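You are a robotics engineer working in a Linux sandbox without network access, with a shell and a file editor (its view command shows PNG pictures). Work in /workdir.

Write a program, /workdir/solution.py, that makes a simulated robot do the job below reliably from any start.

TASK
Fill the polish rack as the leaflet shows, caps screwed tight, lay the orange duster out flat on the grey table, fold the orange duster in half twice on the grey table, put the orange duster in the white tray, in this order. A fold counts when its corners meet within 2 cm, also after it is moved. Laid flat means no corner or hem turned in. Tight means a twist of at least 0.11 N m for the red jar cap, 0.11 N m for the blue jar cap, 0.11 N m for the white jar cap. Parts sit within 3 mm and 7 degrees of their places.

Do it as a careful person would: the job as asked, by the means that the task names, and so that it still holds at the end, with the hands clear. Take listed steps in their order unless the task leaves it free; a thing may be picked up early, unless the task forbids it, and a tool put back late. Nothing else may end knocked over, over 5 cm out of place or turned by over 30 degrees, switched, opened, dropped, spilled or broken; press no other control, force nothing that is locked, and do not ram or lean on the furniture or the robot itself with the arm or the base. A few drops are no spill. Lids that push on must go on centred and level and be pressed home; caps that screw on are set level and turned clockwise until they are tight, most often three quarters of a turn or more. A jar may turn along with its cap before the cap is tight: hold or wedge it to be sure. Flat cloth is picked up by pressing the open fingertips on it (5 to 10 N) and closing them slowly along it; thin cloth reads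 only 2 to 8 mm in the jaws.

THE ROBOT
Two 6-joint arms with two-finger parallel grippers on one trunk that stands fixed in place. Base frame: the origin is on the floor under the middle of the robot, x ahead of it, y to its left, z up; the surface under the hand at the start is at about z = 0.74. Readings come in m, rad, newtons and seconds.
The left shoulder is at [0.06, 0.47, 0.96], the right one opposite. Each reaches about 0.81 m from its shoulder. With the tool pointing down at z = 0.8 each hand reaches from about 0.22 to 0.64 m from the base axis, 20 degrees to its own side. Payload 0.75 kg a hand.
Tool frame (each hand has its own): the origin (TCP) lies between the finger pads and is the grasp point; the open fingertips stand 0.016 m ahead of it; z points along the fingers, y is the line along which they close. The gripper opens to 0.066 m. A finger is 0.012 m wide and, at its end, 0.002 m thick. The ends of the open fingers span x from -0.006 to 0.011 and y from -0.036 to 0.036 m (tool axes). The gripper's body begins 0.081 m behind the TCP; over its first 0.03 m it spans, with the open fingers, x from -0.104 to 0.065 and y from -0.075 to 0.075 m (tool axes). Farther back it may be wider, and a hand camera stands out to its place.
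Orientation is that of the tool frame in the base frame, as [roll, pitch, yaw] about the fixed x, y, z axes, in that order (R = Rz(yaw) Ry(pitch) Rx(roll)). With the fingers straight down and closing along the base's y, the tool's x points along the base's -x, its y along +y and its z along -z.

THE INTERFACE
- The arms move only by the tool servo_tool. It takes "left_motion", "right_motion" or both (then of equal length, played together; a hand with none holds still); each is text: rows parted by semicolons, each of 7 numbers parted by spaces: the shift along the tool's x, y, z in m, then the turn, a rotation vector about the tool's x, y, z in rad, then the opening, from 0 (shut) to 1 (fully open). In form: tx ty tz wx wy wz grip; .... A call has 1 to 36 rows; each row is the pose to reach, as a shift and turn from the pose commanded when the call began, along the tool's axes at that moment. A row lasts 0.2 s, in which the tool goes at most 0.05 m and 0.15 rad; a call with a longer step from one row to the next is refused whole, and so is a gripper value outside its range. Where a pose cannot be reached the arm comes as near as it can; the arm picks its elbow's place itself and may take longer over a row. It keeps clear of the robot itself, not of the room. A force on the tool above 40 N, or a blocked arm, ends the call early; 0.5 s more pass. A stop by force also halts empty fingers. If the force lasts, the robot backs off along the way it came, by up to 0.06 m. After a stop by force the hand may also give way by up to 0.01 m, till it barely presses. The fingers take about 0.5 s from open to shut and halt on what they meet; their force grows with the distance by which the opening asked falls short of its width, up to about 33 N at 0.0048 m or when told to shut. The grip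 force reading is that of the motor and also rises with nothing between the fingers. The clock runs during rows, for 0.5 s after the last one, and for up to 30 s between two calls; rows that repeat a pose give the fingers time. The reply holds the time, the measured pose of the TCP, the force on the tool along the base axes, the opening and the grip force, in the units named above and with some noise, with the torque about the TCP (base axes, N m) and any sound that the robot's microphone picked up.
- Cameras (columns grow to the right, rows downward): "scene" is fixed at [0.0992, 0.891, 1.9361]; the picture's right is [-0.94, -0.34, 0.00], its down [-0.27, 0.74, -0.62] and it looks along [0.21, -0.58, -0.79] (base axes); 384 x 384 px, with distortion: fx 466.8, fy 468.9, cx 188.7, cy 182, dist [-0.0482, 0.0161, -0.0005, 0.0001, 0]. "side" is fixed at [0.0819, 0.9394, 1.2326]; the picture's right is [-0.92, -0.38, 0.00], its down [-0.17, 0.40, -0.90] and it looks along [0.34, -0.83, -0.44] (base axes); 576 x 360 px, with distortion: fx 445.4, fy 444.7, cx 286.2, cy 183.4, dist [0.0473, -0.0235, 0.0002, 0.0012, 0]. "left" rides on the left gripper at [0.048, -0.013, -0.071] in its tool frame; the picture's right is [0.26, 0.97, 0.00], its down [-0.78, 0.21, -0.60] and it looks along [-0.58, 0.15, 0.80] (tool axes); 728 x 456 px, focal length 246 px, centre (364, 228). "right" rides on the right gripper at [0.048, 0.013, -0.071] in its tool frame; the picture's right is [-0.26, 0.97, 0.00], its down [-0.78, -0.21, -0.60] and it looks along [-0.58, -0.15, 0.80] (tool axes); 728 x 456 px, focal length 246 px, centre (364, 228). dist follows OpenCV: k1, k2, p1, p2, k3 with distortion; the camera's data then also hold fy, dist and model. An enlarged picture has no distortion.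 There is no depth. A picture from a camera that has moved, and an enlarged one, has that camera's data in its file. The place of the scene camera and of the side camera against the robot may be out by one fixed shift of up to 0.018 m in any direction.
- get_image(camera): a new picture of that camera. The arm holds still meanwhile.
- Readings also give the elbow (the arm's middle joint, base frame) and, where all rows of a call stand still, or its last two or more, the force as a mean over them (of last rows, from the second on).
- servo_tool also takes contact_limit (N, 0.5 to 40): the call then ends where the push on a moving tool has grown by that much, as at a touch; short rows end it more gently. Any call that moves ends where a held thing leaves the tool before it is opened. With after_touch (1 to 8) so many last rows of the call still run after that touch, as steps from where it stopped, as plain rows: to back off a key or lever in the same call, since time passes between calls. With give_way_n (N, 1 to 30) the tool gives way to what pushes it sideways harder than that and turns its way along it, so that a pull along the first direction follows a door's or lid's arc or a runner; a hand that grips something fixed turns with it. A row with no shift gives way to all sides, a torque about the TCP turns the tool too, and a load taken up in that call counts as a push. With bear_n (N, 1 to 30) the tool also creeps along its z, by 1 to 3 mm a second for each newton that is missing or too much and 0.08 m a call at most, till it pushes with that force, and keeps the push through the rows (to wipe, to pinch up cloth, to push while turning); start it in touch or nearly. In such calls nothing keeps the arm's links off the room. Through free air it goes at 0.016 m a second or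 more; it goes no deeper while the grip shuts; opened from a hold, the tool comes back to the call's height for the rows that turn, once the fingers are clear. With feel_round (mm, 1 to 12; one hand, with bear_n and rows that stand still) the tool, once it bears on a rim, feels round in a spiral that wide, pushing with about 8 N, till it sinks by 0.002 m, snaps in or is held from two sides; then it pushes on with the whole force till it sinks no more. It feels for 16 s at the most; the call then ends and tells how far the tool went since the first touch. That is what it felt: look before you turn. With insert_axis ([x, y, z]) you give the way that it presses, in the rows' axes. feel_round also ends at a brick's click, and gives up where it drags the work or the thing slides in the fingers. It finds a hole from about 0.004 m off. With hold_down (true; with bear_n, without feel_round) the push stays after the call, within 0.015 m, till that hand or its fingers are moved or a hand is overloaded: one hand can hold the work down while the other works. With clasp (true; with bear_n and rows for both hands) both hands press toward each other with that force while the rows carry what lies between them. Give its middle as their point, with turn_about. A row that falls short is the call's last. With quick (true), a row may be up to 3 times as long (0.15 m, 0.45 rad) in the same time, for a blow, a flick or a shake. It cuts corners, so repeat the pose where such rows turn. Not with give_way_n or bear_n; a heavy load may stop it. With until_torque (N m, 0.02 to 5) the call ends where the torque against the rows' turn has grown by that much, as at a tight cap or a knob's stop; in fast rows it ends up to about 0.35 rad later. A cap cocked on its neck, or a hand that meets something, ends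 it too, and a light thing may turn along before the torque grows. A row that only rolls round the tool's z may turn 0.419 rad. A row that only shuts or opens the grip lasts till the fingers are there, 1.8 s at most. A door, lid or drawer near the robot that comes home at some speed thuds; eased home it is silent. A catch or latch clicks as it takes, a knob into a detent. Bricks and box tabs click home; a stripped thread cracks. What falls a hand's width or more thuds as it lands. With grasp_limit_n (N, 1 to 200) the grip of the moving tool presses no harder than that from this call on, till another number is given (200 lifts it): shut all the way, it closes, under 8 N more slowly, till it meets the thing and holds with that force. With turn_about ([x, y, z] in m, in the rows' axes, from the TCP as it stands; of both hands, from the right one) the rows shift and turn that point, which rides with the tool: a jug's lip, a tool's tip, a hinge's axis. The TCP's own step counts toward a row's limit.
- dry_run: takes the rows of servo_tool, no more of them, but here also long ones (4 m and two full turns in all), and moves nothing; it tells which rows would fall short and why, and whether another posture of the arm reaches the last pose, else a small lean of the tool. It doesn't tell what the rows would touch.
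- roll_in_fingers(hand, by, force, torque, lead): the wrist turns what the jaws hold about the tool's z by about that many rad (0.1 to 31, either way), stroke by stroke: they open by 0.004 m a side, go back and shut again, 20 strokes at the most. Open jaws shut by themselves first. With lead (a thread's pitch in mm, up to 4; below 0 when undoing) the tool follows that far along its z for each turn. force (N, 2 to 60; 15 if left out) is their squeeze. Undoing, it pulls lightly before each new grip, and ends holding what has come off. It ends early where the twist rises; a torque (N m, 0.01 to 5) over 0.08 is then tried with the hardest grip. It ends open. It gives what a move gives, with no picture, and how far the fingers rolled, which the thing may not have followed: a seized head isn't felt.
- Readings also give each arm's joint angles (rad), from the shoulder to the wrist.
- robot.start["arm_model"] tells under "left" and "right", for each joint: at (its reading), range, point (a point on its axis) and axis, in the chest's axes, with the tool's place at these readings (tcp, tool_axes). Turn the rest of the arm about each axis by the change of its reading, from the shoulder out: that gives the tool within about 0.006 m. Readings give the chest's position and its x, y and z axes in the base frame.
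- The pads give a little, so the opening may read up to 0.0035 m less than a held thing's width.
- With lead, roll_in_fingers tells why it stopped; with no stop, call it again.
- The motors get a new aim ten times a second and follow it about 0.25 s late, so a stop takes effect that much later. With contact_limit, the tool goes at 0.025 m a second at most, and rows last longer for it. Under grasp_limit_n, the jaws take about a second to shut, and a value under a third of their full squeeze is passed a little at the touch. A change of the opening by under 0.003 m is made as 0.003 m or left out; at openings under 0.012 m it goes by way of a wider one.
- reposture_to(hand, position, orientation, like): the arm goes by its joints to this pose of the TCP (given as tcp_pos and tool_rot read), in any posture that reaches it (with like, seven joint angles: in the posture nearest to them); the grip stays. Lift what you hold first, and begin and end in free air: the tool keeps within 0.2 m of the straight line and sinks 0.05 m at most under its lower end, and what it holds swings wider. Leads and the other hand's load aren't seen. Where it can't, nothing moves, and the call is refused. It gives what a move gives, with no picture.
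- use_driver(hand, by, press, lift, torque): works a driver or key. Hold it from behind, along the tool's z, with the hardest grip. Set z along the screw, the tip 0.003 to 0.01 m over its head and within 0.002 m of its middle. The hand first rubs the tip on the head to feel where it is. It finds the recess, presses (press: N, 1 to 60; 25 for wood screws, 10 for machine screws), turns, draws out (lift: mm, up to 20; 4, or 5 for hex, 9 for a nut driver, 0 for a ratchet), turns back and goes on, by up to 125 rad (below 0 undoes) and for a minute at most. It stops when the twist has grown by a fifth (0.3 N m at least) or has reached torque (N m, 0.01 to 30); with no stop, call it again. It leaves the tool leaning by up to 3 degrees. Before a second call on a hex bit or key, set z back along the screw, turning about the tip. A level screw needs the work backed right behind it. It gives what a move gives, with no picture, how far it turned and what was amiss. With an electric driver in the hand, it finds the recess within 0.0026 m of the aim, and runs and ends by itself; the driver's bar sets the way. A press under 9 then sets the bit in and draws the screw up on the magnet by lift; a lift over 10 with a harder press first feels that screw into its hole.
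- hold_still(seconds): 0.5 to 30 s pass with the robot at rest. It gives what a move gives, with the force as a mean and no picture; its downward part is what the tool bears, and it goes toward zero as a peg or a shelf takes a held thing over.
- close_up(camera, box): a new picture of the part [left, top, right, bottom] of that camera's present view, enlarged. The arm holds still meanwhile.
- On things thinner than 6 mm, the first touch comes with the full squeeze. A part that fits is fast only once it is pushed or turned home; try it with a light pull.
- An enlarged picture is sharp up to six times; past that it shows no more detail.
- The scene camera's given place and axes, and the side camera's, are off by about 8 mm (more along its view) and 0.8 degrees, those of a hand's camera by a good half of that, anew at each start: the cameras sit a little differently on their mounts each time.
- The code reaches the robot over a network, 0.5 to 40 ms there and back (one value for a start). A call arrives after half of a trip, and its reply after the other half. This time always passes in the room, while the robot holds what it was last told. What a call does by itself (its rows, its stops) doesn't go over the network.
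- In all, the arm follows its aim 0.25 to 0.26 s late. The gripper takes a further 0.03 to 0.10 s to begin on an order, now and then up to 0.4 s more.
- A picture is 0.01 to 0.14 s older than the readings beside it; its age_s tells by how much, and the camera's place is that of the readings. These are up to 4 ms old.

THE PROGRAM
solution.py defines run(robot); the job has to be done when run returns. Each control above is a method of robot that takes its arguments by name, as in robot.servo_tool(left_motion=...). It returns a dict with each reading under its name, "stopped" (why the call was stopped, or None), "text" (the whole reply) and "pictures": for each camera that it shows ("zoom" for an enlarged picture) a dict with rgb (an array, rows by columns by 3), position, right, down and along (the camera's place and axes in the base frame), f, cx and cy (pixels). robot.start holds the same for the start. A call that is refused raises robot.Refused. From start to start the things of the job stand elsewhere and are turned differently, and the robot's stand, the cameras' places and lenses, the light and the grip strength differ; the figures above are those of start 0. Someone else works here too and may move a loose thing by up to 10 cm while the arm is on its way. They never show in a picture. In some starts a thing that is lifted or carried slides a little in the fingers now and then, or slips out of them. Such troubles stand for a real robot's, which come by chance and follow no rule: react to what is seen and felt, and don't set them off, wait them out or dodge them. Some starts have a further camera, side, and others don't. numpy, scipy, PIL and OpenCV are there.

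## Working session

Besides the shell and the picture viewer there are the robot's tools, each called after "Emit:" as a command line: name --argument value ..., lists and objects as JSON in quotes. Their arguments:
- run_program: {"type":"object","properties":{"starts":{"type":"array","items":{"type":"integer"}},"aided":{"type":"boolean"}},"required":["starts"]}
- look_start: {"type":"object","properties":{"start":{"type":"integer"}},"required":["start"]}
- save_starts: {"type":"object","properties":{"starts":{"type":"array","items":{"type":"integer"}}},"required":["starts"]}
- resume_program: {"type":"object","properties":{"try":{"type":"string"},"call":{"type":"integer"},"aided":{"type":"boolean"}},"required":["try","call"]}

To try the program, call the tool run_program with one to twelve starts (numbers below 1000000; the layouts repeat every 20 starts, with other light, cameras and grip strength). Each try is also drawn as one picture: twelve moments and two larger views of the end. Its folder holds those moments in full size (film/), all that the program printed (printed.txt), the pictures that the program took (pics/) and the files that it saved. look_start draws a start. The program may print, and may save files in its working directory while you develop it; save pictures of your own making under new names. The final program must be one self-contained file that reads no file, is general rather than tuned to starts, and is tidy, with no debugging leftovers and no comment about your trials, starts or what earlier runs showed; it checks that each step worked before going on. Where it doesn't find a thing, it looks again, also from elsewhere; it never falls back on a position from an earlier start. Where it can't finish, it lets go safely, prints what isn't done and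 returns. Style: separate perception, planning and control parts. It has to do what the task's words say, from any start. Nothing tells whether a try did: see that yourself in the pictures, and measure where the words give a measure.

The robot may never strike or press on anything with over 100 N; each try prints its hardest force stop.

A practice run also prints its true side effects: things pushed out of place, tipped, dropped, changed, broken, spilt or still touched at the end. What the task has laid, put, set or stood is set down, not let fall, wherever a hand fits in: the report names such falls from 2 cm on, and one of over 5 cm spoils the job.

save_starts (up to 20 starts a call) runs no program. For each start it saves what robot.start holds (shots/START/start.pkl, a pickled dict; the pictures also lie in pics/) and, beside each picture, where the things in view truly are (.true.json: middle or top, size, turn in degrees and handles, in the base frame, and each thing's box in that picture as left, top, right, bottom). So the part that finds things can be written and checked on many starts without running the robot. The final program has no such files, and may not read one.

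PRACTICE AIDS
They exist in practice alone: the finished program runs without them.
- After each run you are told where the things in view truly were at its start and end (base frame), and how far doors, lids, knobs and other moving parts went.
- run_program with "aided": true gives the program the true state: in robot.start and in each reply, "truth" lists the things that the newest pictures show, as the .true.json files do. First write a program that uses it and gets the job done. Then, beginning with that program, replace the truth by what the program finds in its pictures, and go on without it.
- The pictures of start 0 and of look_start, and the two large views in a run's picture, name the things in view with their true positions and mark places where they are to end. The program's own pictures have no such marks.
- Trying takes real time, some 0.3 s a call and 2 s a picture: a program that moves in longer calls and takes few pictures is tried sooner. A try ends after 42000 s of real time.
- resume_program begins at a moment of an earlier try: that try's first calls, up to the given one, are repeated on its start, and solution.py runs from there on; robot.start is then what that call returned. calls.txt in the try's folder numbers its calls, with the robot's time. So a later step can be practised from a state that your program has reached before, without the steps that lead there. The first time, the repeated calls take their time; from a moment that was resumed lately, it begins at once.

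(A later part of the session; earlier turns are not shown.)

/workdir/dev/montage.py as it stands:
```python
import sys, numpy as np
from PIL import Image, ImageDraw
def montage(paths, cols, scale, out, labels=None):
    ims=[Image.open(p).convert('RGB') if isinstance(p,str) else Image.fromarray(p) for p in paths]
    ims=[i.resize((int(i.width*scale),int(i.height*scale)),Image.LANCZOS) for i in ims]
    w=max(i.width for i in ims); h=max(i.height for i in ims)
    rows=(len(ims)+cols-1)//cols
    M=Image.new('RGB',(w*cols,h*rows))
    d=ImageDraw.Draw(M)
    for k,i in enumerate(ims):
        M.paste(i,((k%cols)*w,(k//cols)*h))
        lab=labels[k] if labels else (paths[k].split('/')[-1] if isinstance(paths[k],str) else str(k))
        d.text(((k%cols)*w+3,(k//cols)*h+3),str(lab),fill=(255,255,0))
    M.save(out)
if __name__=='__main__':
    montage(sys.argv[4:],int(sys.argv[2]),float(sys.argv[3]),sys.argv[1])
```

View /workdir/view/m.png

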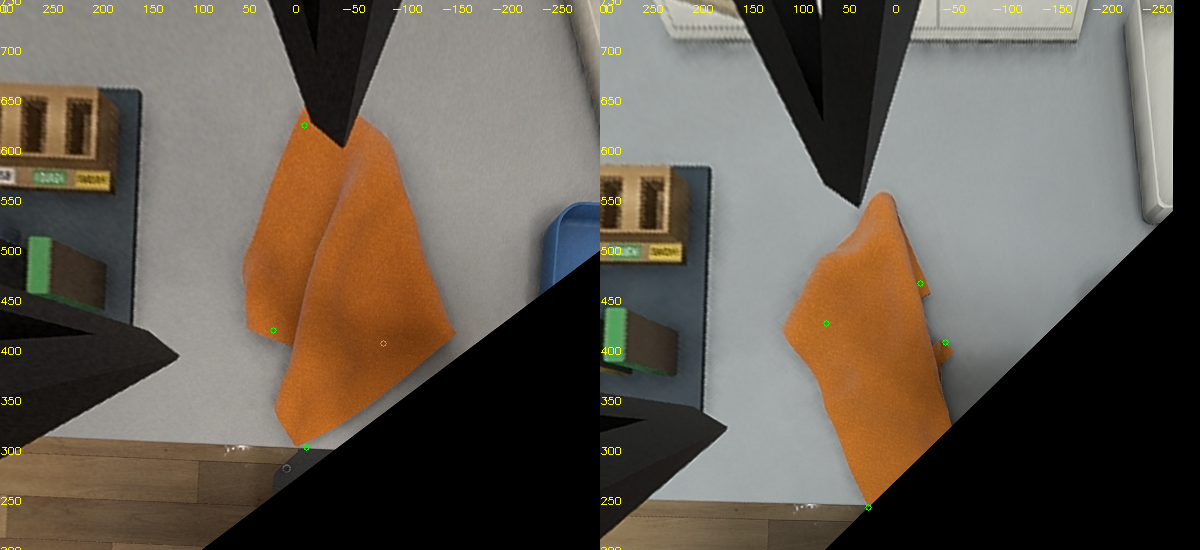

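```bash
cd /workdir; cat dev/base.py; ls exp dev runs
```

```text
import time, pickle
import numpy as np
import cv2
from scipy.spatial.transform import Rotation as Rot

def rot(v): return Rot.from_rotvec(np.asarray(v,float)).as_matrix()
def rvec(R): return Rot.from_matrix(R).as_rotvec()
def pose(R,p):
    T=np.eye(4); T[:3,:3]=R; T[:3,3]=p; return T
def inv(T):
    return pose(T[:3,:3].T,-T[:3,:3].T@T[:3,3])
DOWN=np.diag([-1.,1.,-1.])
def down(yaw=0,lean=0,lean_dir=None):
    """tool down, turned by yaw about z; leaning so the fingers point towards azimuth lean_dir"""
    if lean_dir is None: lean_dir=yaw
    return rot(lean*np.array([np.sin(lean_dir),-np.cos(lean_dir),0]))@rot([0,0,yaw])@DOWN
def between(A,B,s):
    return pose(A[:3,:3]@rot(s*rvec(A[:3,:3].T@B[:3,:3])),A[:3,3]+s*(B[:3,3]-A[:3,3]))
SH={'left':np.array([.06,.47,.96]),'right':np.array([.06,-.47,.96])}
class Bot:
    def __init__(s,robot):
        s.r=robot; s.read={}; s.cmd={}; s.grip={'left':1.,'right':1.}; s.log=[]; s.n=0
        s.take(robot.start)
        for h in s.read:
            s.cmd[h]=s.read[h].copy(); s.grip[h]=min(1,robot.start[h+'_opening']/.066)
    def take(s,r):
        s.last=r
        if 'truth' in r: s.truth=r['truth']
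        for h in ('left','right'):
            if h+'_tcp_pos' in r:
                s.state=r
                s.read[h]=pose(Rot.from_euler('xyz',r[h+'_tool_rot']).as_matrix(),r[h+'_tcp_pos'])
        return r
    def rows(s,paths,grips=None,**kw):
        """paths: hand -> list of poses"""
        grips=grips or {}
        n=len(next(iter(paths.values())))
        for k in range(0,n,36):
            args={}
            for h,P in paths.items():
                g=grips.get(h,s.grip[h]); g=np.broadcast_to(g,(n,))
                I=inv(s.cmd[h]); out=[]
                for T,gg in zip(P[k:k+36],g[k:k+36]):
                    D=I@T
                    out.append(' '.join('%.5f'%x for x in [*D[:3,3],*rvec(D[:3,:3]),gg]))
                args[h+'_motion']=';'.join(out)
            off={h:s.cmd[h][:3,3]-s.read[h][:3,3] for h in paths}
            s.n+=1
            r=s.take(s.r.servo_tool(**args,**kw))
            for h,P in paths.items():
                s.grip[h]=float(np.broadcast_to(grips.get(h,s.grip[h]),(n,))[min(n,k+36)-1])
                s.cmd[h]=P[min(n,k+36)-1].copy()
                if r['stopped'] or 'bear_n' in kw:
                    s.cmd[h]=s.read[h].copy()
            if r['stopped']: break
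        return r
    def go(s,targets,v=.15,w=.5,grips=None,hold=0,**kw):
        n=1
        for h,T in targets.items():
            D=inv(s.cmd[h])@T
            n=max(n,int(np.ceil(np.linalg.norm(D[:3,3])/(v*.2))),int(np.ceil(np.linalg.norm(rvec(D[:3,:3]))/(w*.2))))
        return s.rows({h:[between(s.cmd[h],T,(i+1)/n) for i in range(n)]+[T]*hold for h,T in targets.items()},grips,**kw)
    def to(s,h,T,g=None,**kw):
        return s.go({h:T},grips=None if g is None else {h:g},**kw)
    def fix(s,h,T,n=2,**kw):
        for i in range(n):
            C=pose(T[:3,:3]@s.read[h][:3,:3].T@s.cmd[h][:3,:3],s.cmd[h][:3,3]+T[:3,3]-s.read[h][:3,3])
            s.to(h,C,hold=1,**kw)
    def err(s,h,T=None):
        T=s.cmd[h] if T is None else T
        return np.round((s.read[h][:3,3]-T[:3,3])*1000,1),np.round(np.degrees(rvec(s.read[h][:3,:3]@T[:3,:3].T)),2)
    def pic(s,cam,box=None,tag=''):
        s.n+=1
        if box is None: r=s.take(s.r.get_image(camera=cam)); p=r['pictures'][cam]
        else: r=s.take(s.r.close_up(camera=cam,box=[int(b) for b in box])); p=r['pictures']['zoom']
        s.log.append(dict(n=s.n,cam=cam,tag=tag,pic=p,read={h:T.copy() for h,T in s.read.items()},state={k:v for k,v in s.state.items() if k not in('pictures','text')},truth=r.get('truth')))
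        return p
    def dump(s): pickle.dump(s.log,open('log.pkl','wb'))
    def say(s,h,tag=''):
        r=s.state
        print(tag,'t',r['clock'],h,r[h+'_tcp_pos'],'err',*s.err(h),'F',r[h+'_ft_force'],'M',r[h+'_moment'],'open',r[h+'_opening'],r[h+'_grasp_force'],'stop',r['stopped'],flush=True)
    def thing(s,name):
        t=s.truth
        t=t['things'] if isinstance(t,dict) else t
        return next((x for x in t if x['name']==name),None)
def project(p,P):
    d=np.atleast_2d(P)-p['position']
    z=d@p['along']
    return np.c_[p['f']*(d@p['right'])/z+p['cx'],p.get('fy',p['f'])*(d@p['down'])/z+p['cy']]
def box_at(p,P,rad):
    c=project(p,P)[0]; r=p['f']*rad/np.linalg.norm(np.array(P)-p['position'])
    H,W=p['rgb'].shape[:2]
    return [max(0,c[0]-r),max(0,c[1]-r),min(W,c[0]+r),min(H,c[1]+r)]
import sys
class _Quiet:
    def __init__(s): s.f=open('out.txt','w')
    def write(s,x): s.f.write(x); s.f.flush()
    def flush(s): pass
def quiet(): sys.stdout=_Quiet()
def cloth(b,tag='',cam='side',P=None,rad=.25,start=None):
    st=b.r.start['pictures'].get(cam) or start
    if P is not None and st is not None: b.pic(cam,box_at(st,P,rad),tag=tag)
    else: b.pic(cam,tag=tag)
    d=b.thing('orange duster')
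    print(tag,'t %.0f real %.0f'%(b.state['clock'],time.time()-T0),d and (d['centre'],d['own_corners'],d['top_z'],d['lies_open'],{k:v for k,v in d.items() if k not in('centre','own_corners','top_z','lies_open','name','corners','box')}),flush=True)
    return d
T0=time.time()
def wrist_d(h,T): return np.linalg.norm(T[:3,3]-.2*T[:3,2]-SH[h])
def azim(h,p): return np.arctan2(p[1]-SH[h][1],p[0]-SH[h][0])
def reach(h,p,yaw=None,lean=0,own=False,lim=.585):
    """lean outwards (radially, or about the closing axis if own) until reachable"""
    p=np.array(p,float); a=azim(h,p)
    if yaw is None: yaw=a
    for l in np.arange(lean,1.9,.01):
        T=pose(down(yaw,l,yaw if own else a),p)
        if wrist_d(h,T)<lim: return T
    raise ValueError('unreachable %s %s'%(h,p))
def tip(T,d=.016):
    T=T.copy(); T[:3,3]-=d*T[:3,2]; return T
def top(b,P,tag='',rad=.3):
    b.r.start.setdefault('pictures',{})
    return cloth(b,tag,cam='scene')
def wrap(a): return (a+np.pi)%(2*np.pi)-np.pi
def corners(b,tag='',cam='side'):
    for c in (cam,'scene','left','right'):
        d=cloth(b,tag,cam=c)
        if d: return np.array(d['own_corners'])
dev:
base.py
c1.py
c2.py
c3.py
c4.py
c5.py
calib_e1.pkl
montage.py
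show.py
truth.py

exp:
e1.py
e2.py
e3.py
e4.py
e5.py
e6.py

runs:
002_start0
003_start12
004_start0
004_start2
004_start5
005_start7
006_start7
007_start10
007_start7
008_start10
008_start7
009_start10
```

```bash
cd /workdir; cat exp/e5.py; echo ------; cat exp/e6.py; echo -----; cat dev/c1.py; echo ----; cat dev/c3.py; echo ----; cat dev/c4.py; echo ---; cat dev/c5.py; cat dev/show.py
```

```text
def run(robot):
    quiet()
    b=Bot(robot); h='right'
    d=b.thing('orange duster'); print(d)
    c=np.array(d['centre']); k=np.array(d['own_corners'][3]); tb=np.array(b.thing('grey table')['top'])
    A=np.array([.35,-.17,1.2]); az=azim('left',A); u=np.array([np.cos(az),np.sin(az),0])
    L=pose(down(az,1.0),A-.2*u-[0,0,.2])
    b.to('left',pose(down(az,.5),[.28,.2,1.0]),v=.24)
    g=k+[.008,-.012,.011]
    R=down(np.radians(70))
    b.to(h,pose(R,g+[0,0,.05]),g=.6,hold=1,v=.24,w=.7)
    b.to(h,pose(R,g),v=.08,hold=1);b.fix(h,pose(R,g)); b.say(h)
    b.to(h,b.cmd[h],g=0,hold=1); b.say(h)
    b.to(h,pose(R,g+[0.02,-.02,.12]))
    b.to(h,pose(R,[c[0]-.03,c[1]+.05,1.2]),v=.2); b.say(h)
    b.go({h:pose(R,A),'left':L},hold=4); 
    for yaw in (70,20,-30,-80):
        b.to(h,pose(down(np.radians(yaw)),A),w=.7,hold=3)
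        K=corners(b,'yaw %d'%yaw,'left'); b.pic('right')
    off=K[[0,2],:2]-A[:2]; i=[0,2][np.argmax(np.linalg.norm(off,axis=1))]
    turn=wrap(az+np.pi-np.arctan2(*(K[i,:2]-A[:2])[::-1]))
    yaw=np.radians(-80)+turn
    if yaw<-1.9: yaw+=2*np.pi
    print('turn',np.degrees(turn),np.degrees(yaw))
    for y in np.linspace(np.radians(-80),yaw,4)[1:]: b.to(h,pose(down(y),A),w=.7)
    b.to(h,b.cmd[h],hold=5)
    K=corners(b,'turned','left'); b.pic('right')
    B=K[i]+.008*u+[0,0,.015]
    RL=down(az,1.3)
    b.to('left',pose(RL,B-.08*RL[:,2]),hold=1); K=corners(b,'near','left')
    B=K[i]+.008*u+[0,0,.015]
    b.to('left',pose(RL,B),v=.08); b.fix('left',pose(RL,B),1); corners(b,'at','left')
    b.to('left',b.cmd['left'],g=0,hold=1); b.say('left'); corners(b,'shut','left'); b.pic('side')
    b.to('left',b.cmd['left']); print('resume at',b.n)
    b.dump()
------
def run(robot):
    quiet()
    b=Bot(robot); h='left'
    mat=np.array(b.thing('hard rubber board')['centre'])
    for dx,dy,z,yaw,lean in [(0,0,1.0,0,-.45),(0.04,0,.98,0,-.2),(0.02,.1,.97,-1.2,-.2),(0.02,-.12,.97,1.2,-.2),(-.12,0,.95,0,0)]:
        T=pose(down(yaw,lean),[mat[0]+dx,mat[1]+dy,z])
        b.to(h,T,hold=3); b.say(h,str((dx,dy,z,yaw,lean)))
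        p=b.pic(h)
        b.pic(h,box_at(p,mat,.2))
        for dy in (-.08,0,.08): b.pic(h,box_at(p,mat+[.07,dy,.02],.055))
        for n in ('fine compound jar','red jar cap','smooth sanding block'): b.pic(h,box_at(p,b.thing(n)['centre'],.04))
    c=np.array(robot.start['truth'][0]['centre']) if 0 else mat+[-.025,.043,.03]
    for P in (c,mat+[-.095,-.019,.01],mat+[.07,.08,.02]): b.pic('side',box_at(robot.start['pictures']['side'],P,.04))
    for g in (1,.75,.5,.25,0):
        b.to(h,T,g=g,hold=2); b.say(h); b.pic(h,[240,120,540,310],tag='grip')
    b.dump()
-----
import sys,pickle; sys.path.insert(0,'/workdir/dev')
from base import *
from scipy.optimize import least_squares
from scipy.ndimage import map_coordinates
def camT(p): return pose(np.c_[p['right'],p['down'],p['along']],p['position'])
def proj(p,T,P):
    d=(np.atleast_2d(P)-T[:3,3])@T[:3,:3]
    return d[:,:2]/d[:,2:]*p['f']+[p['cx'],p['cy']]
def ortho(p,T,z,x0,x1,y0,y1,res):
    X,Y=np.meshgrid(np.arange(x1,x0,-res),np.arange(y1,y0,-res),indexing='ij')
    uv=proj(p,T,np.c_[X.ravel(),Y.ravel(),np.full(X.size,z)]).reshape(*X.shape,2).astype(np.float32)
    return cv2.remap(p['rgb'],uv[...,0],uv[...,1],cv2.INTER_CUBIC)
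def fit_edges(p,T,segs,ranges=(25,12,6,3,2,2),dof=None,step=.003):
    """segs: list of (a,b,sign) ; sign +1: brighter on the left-normal side, 0 either"""
    g=cv2.GaussianBlur(p['rgb'].astype(np.float32),(0,0),.8)
    P=[];D=[]
    for a,b in segs:
        a=np.array(a,float);b=np.array(b,float);n=max(2,int(np.linalg.norm(b-a)/step))
        for s in (np.arange(n)+.5)/n: P.append(a+s*(b-a)); D.append((b-a)/np.linalg.norm(b-a))
    P=np.array(P);D=np.array(D);H,W=g.shape[:2]
    for R in ranges:
        uv=proj(p,T,P); t=proj(p,T,P+D*1e-4)-uv; t/=np.linalg.norm(t,axis=1)[:,None]; n=np.c_[-t[:,1],t[:,0]]
        s=np.arange(-R-1,R+1.01,.5)
        q=(uv[:,None]+s[None,:,None]*n[:,None]-.5).astype(np.float32)
        pr=cv2.remap(g,q[...,0],q[...,1],cv2.INTER_LINEAR,borderMode=cv2.BORDER_REPLICATE)
        e=np.linalg.norm(pr[:,2:]-pr[:,:-2],axis=2); s=s[1:-1]
        k=np.argmax(e[:,1:-1],1)+1; i=np.arange(len(k))
        a,b,c=e[i,k-1],e[i,k],e[i,k+1]; d=s[k]+.5*np.clip(.5*(a-c)/np.minimum(a-2*b+c,-1e-6),-1,1)
        ok=(b>6)&(uv[:,0]>2)&(uv[:,0]<W-2)&(uv[:,1]>2)&(uv[:,1]<H-2)&(pr.mean(2).min(1)>-1)
        tgt=uv+d[:,None]*n
        f=lambda x:((proj(p,T@pose(rot(x[:3]),x[3:]),P[ok])-tgt[ok])*n[ok]).sum(1)
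        r=least_squares(f,np.zeros(6),loss='cauchy',f_scale=max(.3,R/6),x_scale=.01)
        T=T@pose(rot(r.x[:3]),r.x[3:])
    return T,np.median(np.abs(r.fun)),(np.abs(r.fun)<.7).mean()
def rect(c,sx,sy,z):
    K=[[c[0]-sx/2,c[1]-sy/2,z],[c[0]+sx/2,c[1]-sy/2,z],[c[0]+sx/2,c[1]+sy/2,z],[c[0]-sx/2,c[1]+sy/2,z]]
    return [(K[i],K[(i+1)%4]) for i in range(4)]
def draw(p,T,segs,s=2):
    im=cv2.resize(p['rgb'],None,fx=s,fy=s,interpolation=cv2.INTER_CUBIC)
    for a,b in segs:
        u=(proj(p,T,[a,b])*s-.5)*16
        cv2.line(im,tuple(u[0].astype(int)),tuple(u[1].astype(int)),(0,255,0),1,cv2.LINE_AA,4)
    return im
----
from c1 import *
from montage import montage
from truth import truth
np.set_printoptions(precision=2,suppress=True,linewidth=200)
YS=[.0955,.0355,-.0245,-.0725,-.1125]
def model(m):
    c=np.array([m[0]+.07,m[1]])
    S=rect(m,.27,.29,.746)+rect(c+[.009,0],.064,.256,.772)
    for i,y in enumerate(YS):
        S+=rect(c+[.005,y],*((.0392,.0392) if i<3 else (.0512,.0232)),.772)+rect(c+[-.032,y],.014,.032,.7545)
    return S
from scipy.optimize import minimize
def coarse(p,T,S):
    g=cv2.GaussianBlur(p['rgb'].astype(np.float32),(0,0),1.5)
    gx=cv2.Sobel(g,-1,1,0)/8;gy=cv2.Sobel(g,-1,0,1)/8
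    P=[];D=[]
    for a,b in S:
        a=np.array(a,float);b=np.array(b,float);n=max(2,int(np.linalg.norm(b-a)/.006))
        for s in (np.arange(n)+.5)/n: P.append(a+s*(b-a)); D.append((b-a)/np.linalg.norm(b-a))
    P=np.array(P);D=np.array(D)
    def score(w):
        TT=T@pose(rot(w),[0,0,0]); uv=proj(p,TT,P); t=proj(p,TT,P+D*1e-4)-uv; t/=np.linalg.norm(t,axis=1)[:,None]
        q=(uv-.5).astype(np.float32)[None]
        a=cv2.remap(gx,q[...,0],q[...,1],1)[0];b=cv2.remap(gy,q[...,0],q[...,1],1)[0]
        return np.minimum(np.linalg.norm(-a*t[:,1:]+b*t[:,:1],axis=1),8).sum()
    G=np.radians(np.arange(-5,5.1,.5))
    best=max(([a,b,c] for a in G for b in G for c in G[::4]),key=score)
    return T@pose(rot(best),[0,0,0])
if __name__=='__main__':
  out={}
  for st in (0,5,2):
    L=pickle.load(open('/workdir/runs/004_start%d/log.pkl'%st,'rb'))
    S=model(truth(st)['hard rubber board']['centre']); ims=[]; print('start',st); out[st]=[]
    for l in L[:19]:
        p=l['pic'];T0=camT(p); T=coarse(p,T0,S)
        T,m,fr=fit_edges(p,T,S,(6,4,3,2,2))
        tool=l['read']['left']; X=inv(tool)@T0; tt=T@inv(X); E=inv(tool)@tt
        print(np.array(l['state']['left_joint angles'])[[0,1,3,4,5,6]],'%.2f'%fr,'world',np.degrees(rvec(T[:3,:3]@T0[:3,:3].T)),1000*(tt[:3,3]-tool[:3,3]),'tool',np.degrees(rvec(E[:3,:3])),1000*E[:3,3])
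        ims.append(draw(p,T,S,1)); out[st].append((l['state'],tool,T,fr))
  pickle.dump(out,open('/workdir/dev/calib_e1.pkl','wb'))
  montage(ims[:12],4,.6,'/workdir/view/m.png')
----
from c1 import *
np.set_printoptions(precision=2,suppress=True,linewidth=200)
out=pickle.load(open('/workdir/dev/calib_e1.pkl','rb'))
J=[0,1,3,4,5,6]
def mk(st,h='left'):
    d=pickle.load(open('/workdir/shots/%d/start.pkl'%st,'rb')); m=d['arm_model'][h]
    at=np.array(m['at'])[J]; pt=np.array(m['point'])[J]+d['chest position']; ax=np.array(m['axis'])[J]; ax/=np.linalg.norm(ax,axis=1)[:,None]
    T0=pose(Rot.from_matrix(np.array(m['tool_axes']).T).as_matrix(),np.array(m['tcp'])+d['chest position'])
    def fk(q):
        T=np.eye(4);P=[];A=[]
        for i in range(6):
            P.append(T[:3,:3]@pt[i]+T[:3,3]);A.append(T[:3,:3]@ax[i])
            R=rot(ax[i]*(q[i]-at[i])); T=T@pose(R,pt[i]-R@pt[i])
        return T@T0,np.array(P),np.array(A)
    p=d['pictures'][h]; X=inv(T0)@camT(p)
    return fk,X
for st in (0,5,2):
    fk,X=mk(st); print('X',X[:3,3]*1000,np.degrees(rvec(X[:3,:3])))
    D=[o for k,o in enumerate(out[st]) if o[3]>.55 and k!=14]
    Q=[np.array(o[0]['left_joint angles'])[J] for o in D]
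    print('fk vs read',np.abs([1000*(fk(q)[0][:3,3]-o[1][:3,3]) for q,o in zip(Q,D)]).max(0))
    def grav(q):
        T,P,A=fk(q); ms=[(1,(P[1]+P[2])/2,.8),(2,(P[2]+P[3])/2,.4),(3,P[4],.4),(5,T[:3,3]-.11*T[:3,2],.7)]
        return np.array([sum(m*9.8*A[i]@np.cross(c-P[i],[0,0,-1]) for j,c,m in ms if j>=i) for i in range(6)])
    G=[grav(q) for q in Q]
    for name,use in (('dq+mount',[1,1,0,0,0]),('+shift',[1,1,1,0,0]),('+shift+rot',[1,1,1,1,0]),('+grav',[1,1,0,0,1]),('+grav+shift',[1,1,1,0,1])):
        mask=np.repeat(use,[6,6,3,3,3])
        def res(x):
            x=x*mask; r=[]
            for q,o,g in zip(Q,D,G):
                dq=x[:6].copy(); dq[[1,2,4]]+=x[18:21]*g[[1,2,4]]
                T=pose(rot(x[15:18]),x[12:15])@fk(q+dq)[0]@inv(fk(q)[0])@o[1]@pose(rot(x[6:9]),x[9:12])
                Tt=o[2]@inv(X)
                r+=[*((T[:3,3]-Tt[:3,3])*1000),*(np.degrees(rvec(T[:3,:3]@Tt[:3,:3].T))*4)]
            return np.r_[r,x[:6]/.05*.5,x[6:9]/.01*.5,x[9:12]/.005*.5,x[12:15]/.02*.5,x[15:18]/.02*.5,x[18:]/.01*.5]
        r=least_squares(res,np.zeros(21),x_scale=.01); e=r.fun[:-21].reshape(-1,6); x=r.x*mask
        print(st,name,'rms',np.sqrt((e**2).mean(0))/[1,1,1,4,4,4],'dq',np.degrees(x[:6]),'m',np.degrees(x[6:9]),x[9:12]*1000,'s',x[12:15]*1000,np.degrees(x[15:18]),'g',np.degrees(x[18:]))
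---
from c1 import *
from montage import montage
ims=[]
for r in ('007_start7','007_start10'):
    L=pickle.load(open('/workdir/runs/%s/log.pkl'%r,'rb'))
    p=L[-1]['pic']; im=ortho(p,camT(p),.745,.2,.75,-.3,.3,.001)
    for k in range(0,600,50): cv2.putText(im,'%d'%(300-k),(k-8,12),0,.35,(255,255,0)); cv2.putText(im,'%d'%(750-k),(0,k+4),0,.35,(255,255,0))
    d=[t for t in L[-1]['truth'] if t['name']=='orange duster'][0]
    for c in d['own_corners']: cv2.circle(im,(int(300-c[1]*1000),int(750-c[0]*1000)),3,(0,255,0))
    ims.append(im)
montage(ims,2,1,'/workdir/view/m.png')
import sys,pickle,glob; sys.path.insert(0,'/workdir/dev')
from montage import montage
run=glob.glob('/workdir/runs/%s*'%sys.argv[1])[0]
L=pickle.load(open(run+'/log.pkl','rb'))
sel=eval(sys.argv[4]) if len(sys.argv)>4 else range(len(L))
sel=[i for i in sel if i<len(L)]
montage([L[i]['pic']['rgb'] for i in sel],int(sys.argv[2]),float(sys.argv[3]),'/workdir/view/m.png',['%d %s'%(i,L[i]['tag']) for i in sel])
```

View /workdir/start0/pics/000_scene.png

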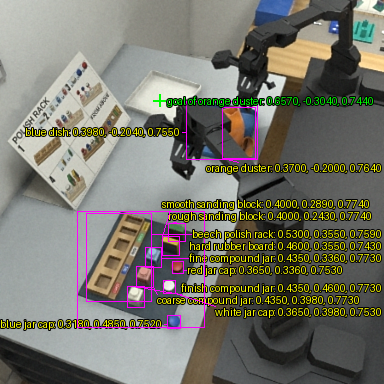

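```bash
cd /workdir; cat exp/e4.py; cat runs/007_start7/out.txt | cut -c1-400; cat runs/007_start7/calls.txt | cut -c1-200; python dev/show.py 007_start7 4 .6
```

```text
def run(robot):
    quiet()
    b=Bot(robot); h='right'
    d=b.thing('orange duster'); print(d)
    c=np.array(d['centre']); k=np.array(d['own_corners'][3]); tb=np.array(b.thing('grey table')['top'])
    b.to('left',pose(down(),[.25,.55,1.0]),v=.24)
    g=k+[.008,-.012,.009]
    R=down(np.radians(70))
    b.to(h,pose(R,g+[0,0,.05]),g=.6,hold=1,v=.24,w=.7)
    b.to(h,pose(R,g),v=.08,hold=1);b.fix(h,pose(R,g)); b.say(h); b.pic(h)
    b.to(h,b.cmd[h],g=0,hold=1); b.say(h); b.pic(h)
    b.to(h,pose(R,g+[0.02,-.02,.08])); b.say(h); cloth(b,'up')
    b.to(h,reach(h,[c[0],c[1]+.03,1.19],yaw=1.2,lean=.6)); b.say(h); cloth(b,'up')
    y=tb[1]+.01
    b.to(h,reach(h,[tb[0]-.08,y-.03,1.17],lean=1.),hold=3); b.say(h); cloth(b,'mid'); b.pic('scene'); b.pic(h)
    b.to(h,b.cmd[h]); print('resume at',b.n)
    P=[reach(h,[tb[0]-.08-.25*s**1.3,y-.03,1.17-.40*s],lean=1-.5*s) for s in np.linspace(0,1,25)[1:]]
    b.rows({h:P[:12]}); cloth(b,'half'); 
    b.rows({h:P[12:]}); b.say(h); cloth(b,'laid'); 
    b.to(h,b.cmd[h],g=.6,hold=1)
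    b.to(h,reach(h,[tb[0]-.25,y-.05,1.0]),g=1); cloth(b,'free'); b.pic('scene'); b.pic(h)
    b.dump()
{'name': 'orange duster', 'centre': [0.408, -0.352, 0.764], 'corners': [[0.319, -0.239, 0.782], [0.412, -0.459, 0.781], [0.479, -0.415, 0.75], [0.371, -0.252, 0.747]], 'top_z': 0.805, 'own_corners': [[0.422, -0.334, 0.747], [0.479, -0.415, 0.75], [0.459, -0.319, 0.789], [0.319, -0.239, 0.782]], 'lies_open': 0.32}
 t 8.4 right [0.327, -0.2508, 0.7907] err [2.8 2.9 6.2] [ 0.93 -0.8  -0.02] F [-0.2, 0.0, 2.1] M [0.03, -0.06, -0.02] open 0.04 0.0 stop None
 t 9.5 right [0.3269, -0.2509, 0.7905] err [2.7 2.8 6. ] [ 0.93 -0.8  -0.02] F [-0.7, -1.5, 3.3] M [0.11, -0.19, -0.01] open 0.0053 22.9 stop None
 t 10.8 right [0.3415, -0.2713, 0.8633] err [-5.5 -0.3 -7.7] [-0.62  1.3  -0.02] F [-0.9, 0.3, -5.7] M [0.08, -0.23, 0.02] open 0.0037 22.6 stop None
up t 11 real 24 ([0.405, -0.352, 0.773], [[0.421, -0.334, 0.747], [0.479, -0.413, 0.75], [0.444, -0.308, 0.778], [0.343, -0.264, 0.854]], 0.863, 0.29, {})
 t 13.7 right [0.4099, -0.3221, 1.1806] err [ 1.9 -0.1 -9.4] [ 0.19  1.53 -0.07] F [-0.2, 1.1, -5.3] M [0.09, -0.18, 0.02] open 0.0031 23.0 stop None
up t 14 real 35 ([0.415, -0.33, 0.982], [[0.391, -0.279, 0.93], [0.413, -0.332, 0.792], [0.429, -0.446, 0.959], [0.417, -0.312, 1.171]], 1.174, 0.17, {})
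 t 17.2 right [0.57, -0.0272, 1.1714] err [ 2.  -2.2  1.4] [ 0.06  0.58 -0.  ] F [-5.4, -5.4, -0.2] M [-0.19, 0.15, -0.03] open 0.0028 23.1 stop None
mid t 17 real 48 ([0.589, -0.024, 0.975], [[0.569, -0.042, 0.94], [0.638, -0.021, 0.789], [0.501, -0.021, 0.918], [0.585, -0.015, 1.166]], 1.171, 0.17, {})
resume at 17
half t 21 real 62 ([0.52, -0.047, 0.791], [[0.432, 0.019, 0.743], [0.628, 0.005, 0.745], [0.433, -0.076, 0.744], [0.479, -0.013, 0.942]], 0.95, 0.38, {})
 t 23.8 right [0.3221, -0.0225, 0.7792] err [4.1 2.5 9.2] [ 0.54 -0.22 -0.23] F [1.0, 2.3, 3.9] M [-0.25, 0.12, -0.02] open 0.0028 22.9 stop None
laid t 24 real 71 ([0.47, -0.047, 0.752], [[0.42, 0.027, 0.743], [0.626, -0.005, 0.743], [0.407, -0.083, 0.743], [0.329, -0.01, 0.767]], 0.776, 0.56, {})
free t 27 real 79 ([0.471, -0.047, 0.751], [[0.42, 0.027, 0.743], [0.625, -0.004, 0.743], [0.407, -0.083, 0.743], [0.303, -0.006, 0.743]], 0.774, 0.57, {})
1 2.5 s servo_tool
2 5.1 s servo_tool
3 6.6 s servo_tool
4 7.5 s servo_tool
5 8.4 s servo_tool
6 8.4 s get_image
7 9.5 s servo_tool
8 9.5 s get_image
9 10.8 s servo_tool
10 10.8 s get_image
11 13.7 s servo_tool
12 13.7 s get_image
13 17.2 s servo_tool
14 17.2 s get_image
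15 17.2 s get_image
16 17.2 s get_image
17 17.9 s servo_tool
18 20.9 s servo_tool
19 20.9 s get_image
20 23.8 s servo_tool
21 23.8 s get_image
22 24.9 s servo_tool
23 27.2 s servo_tool
24 27.2 s get_image
25 27.2 s get_image
26 27.2 s get_image
```

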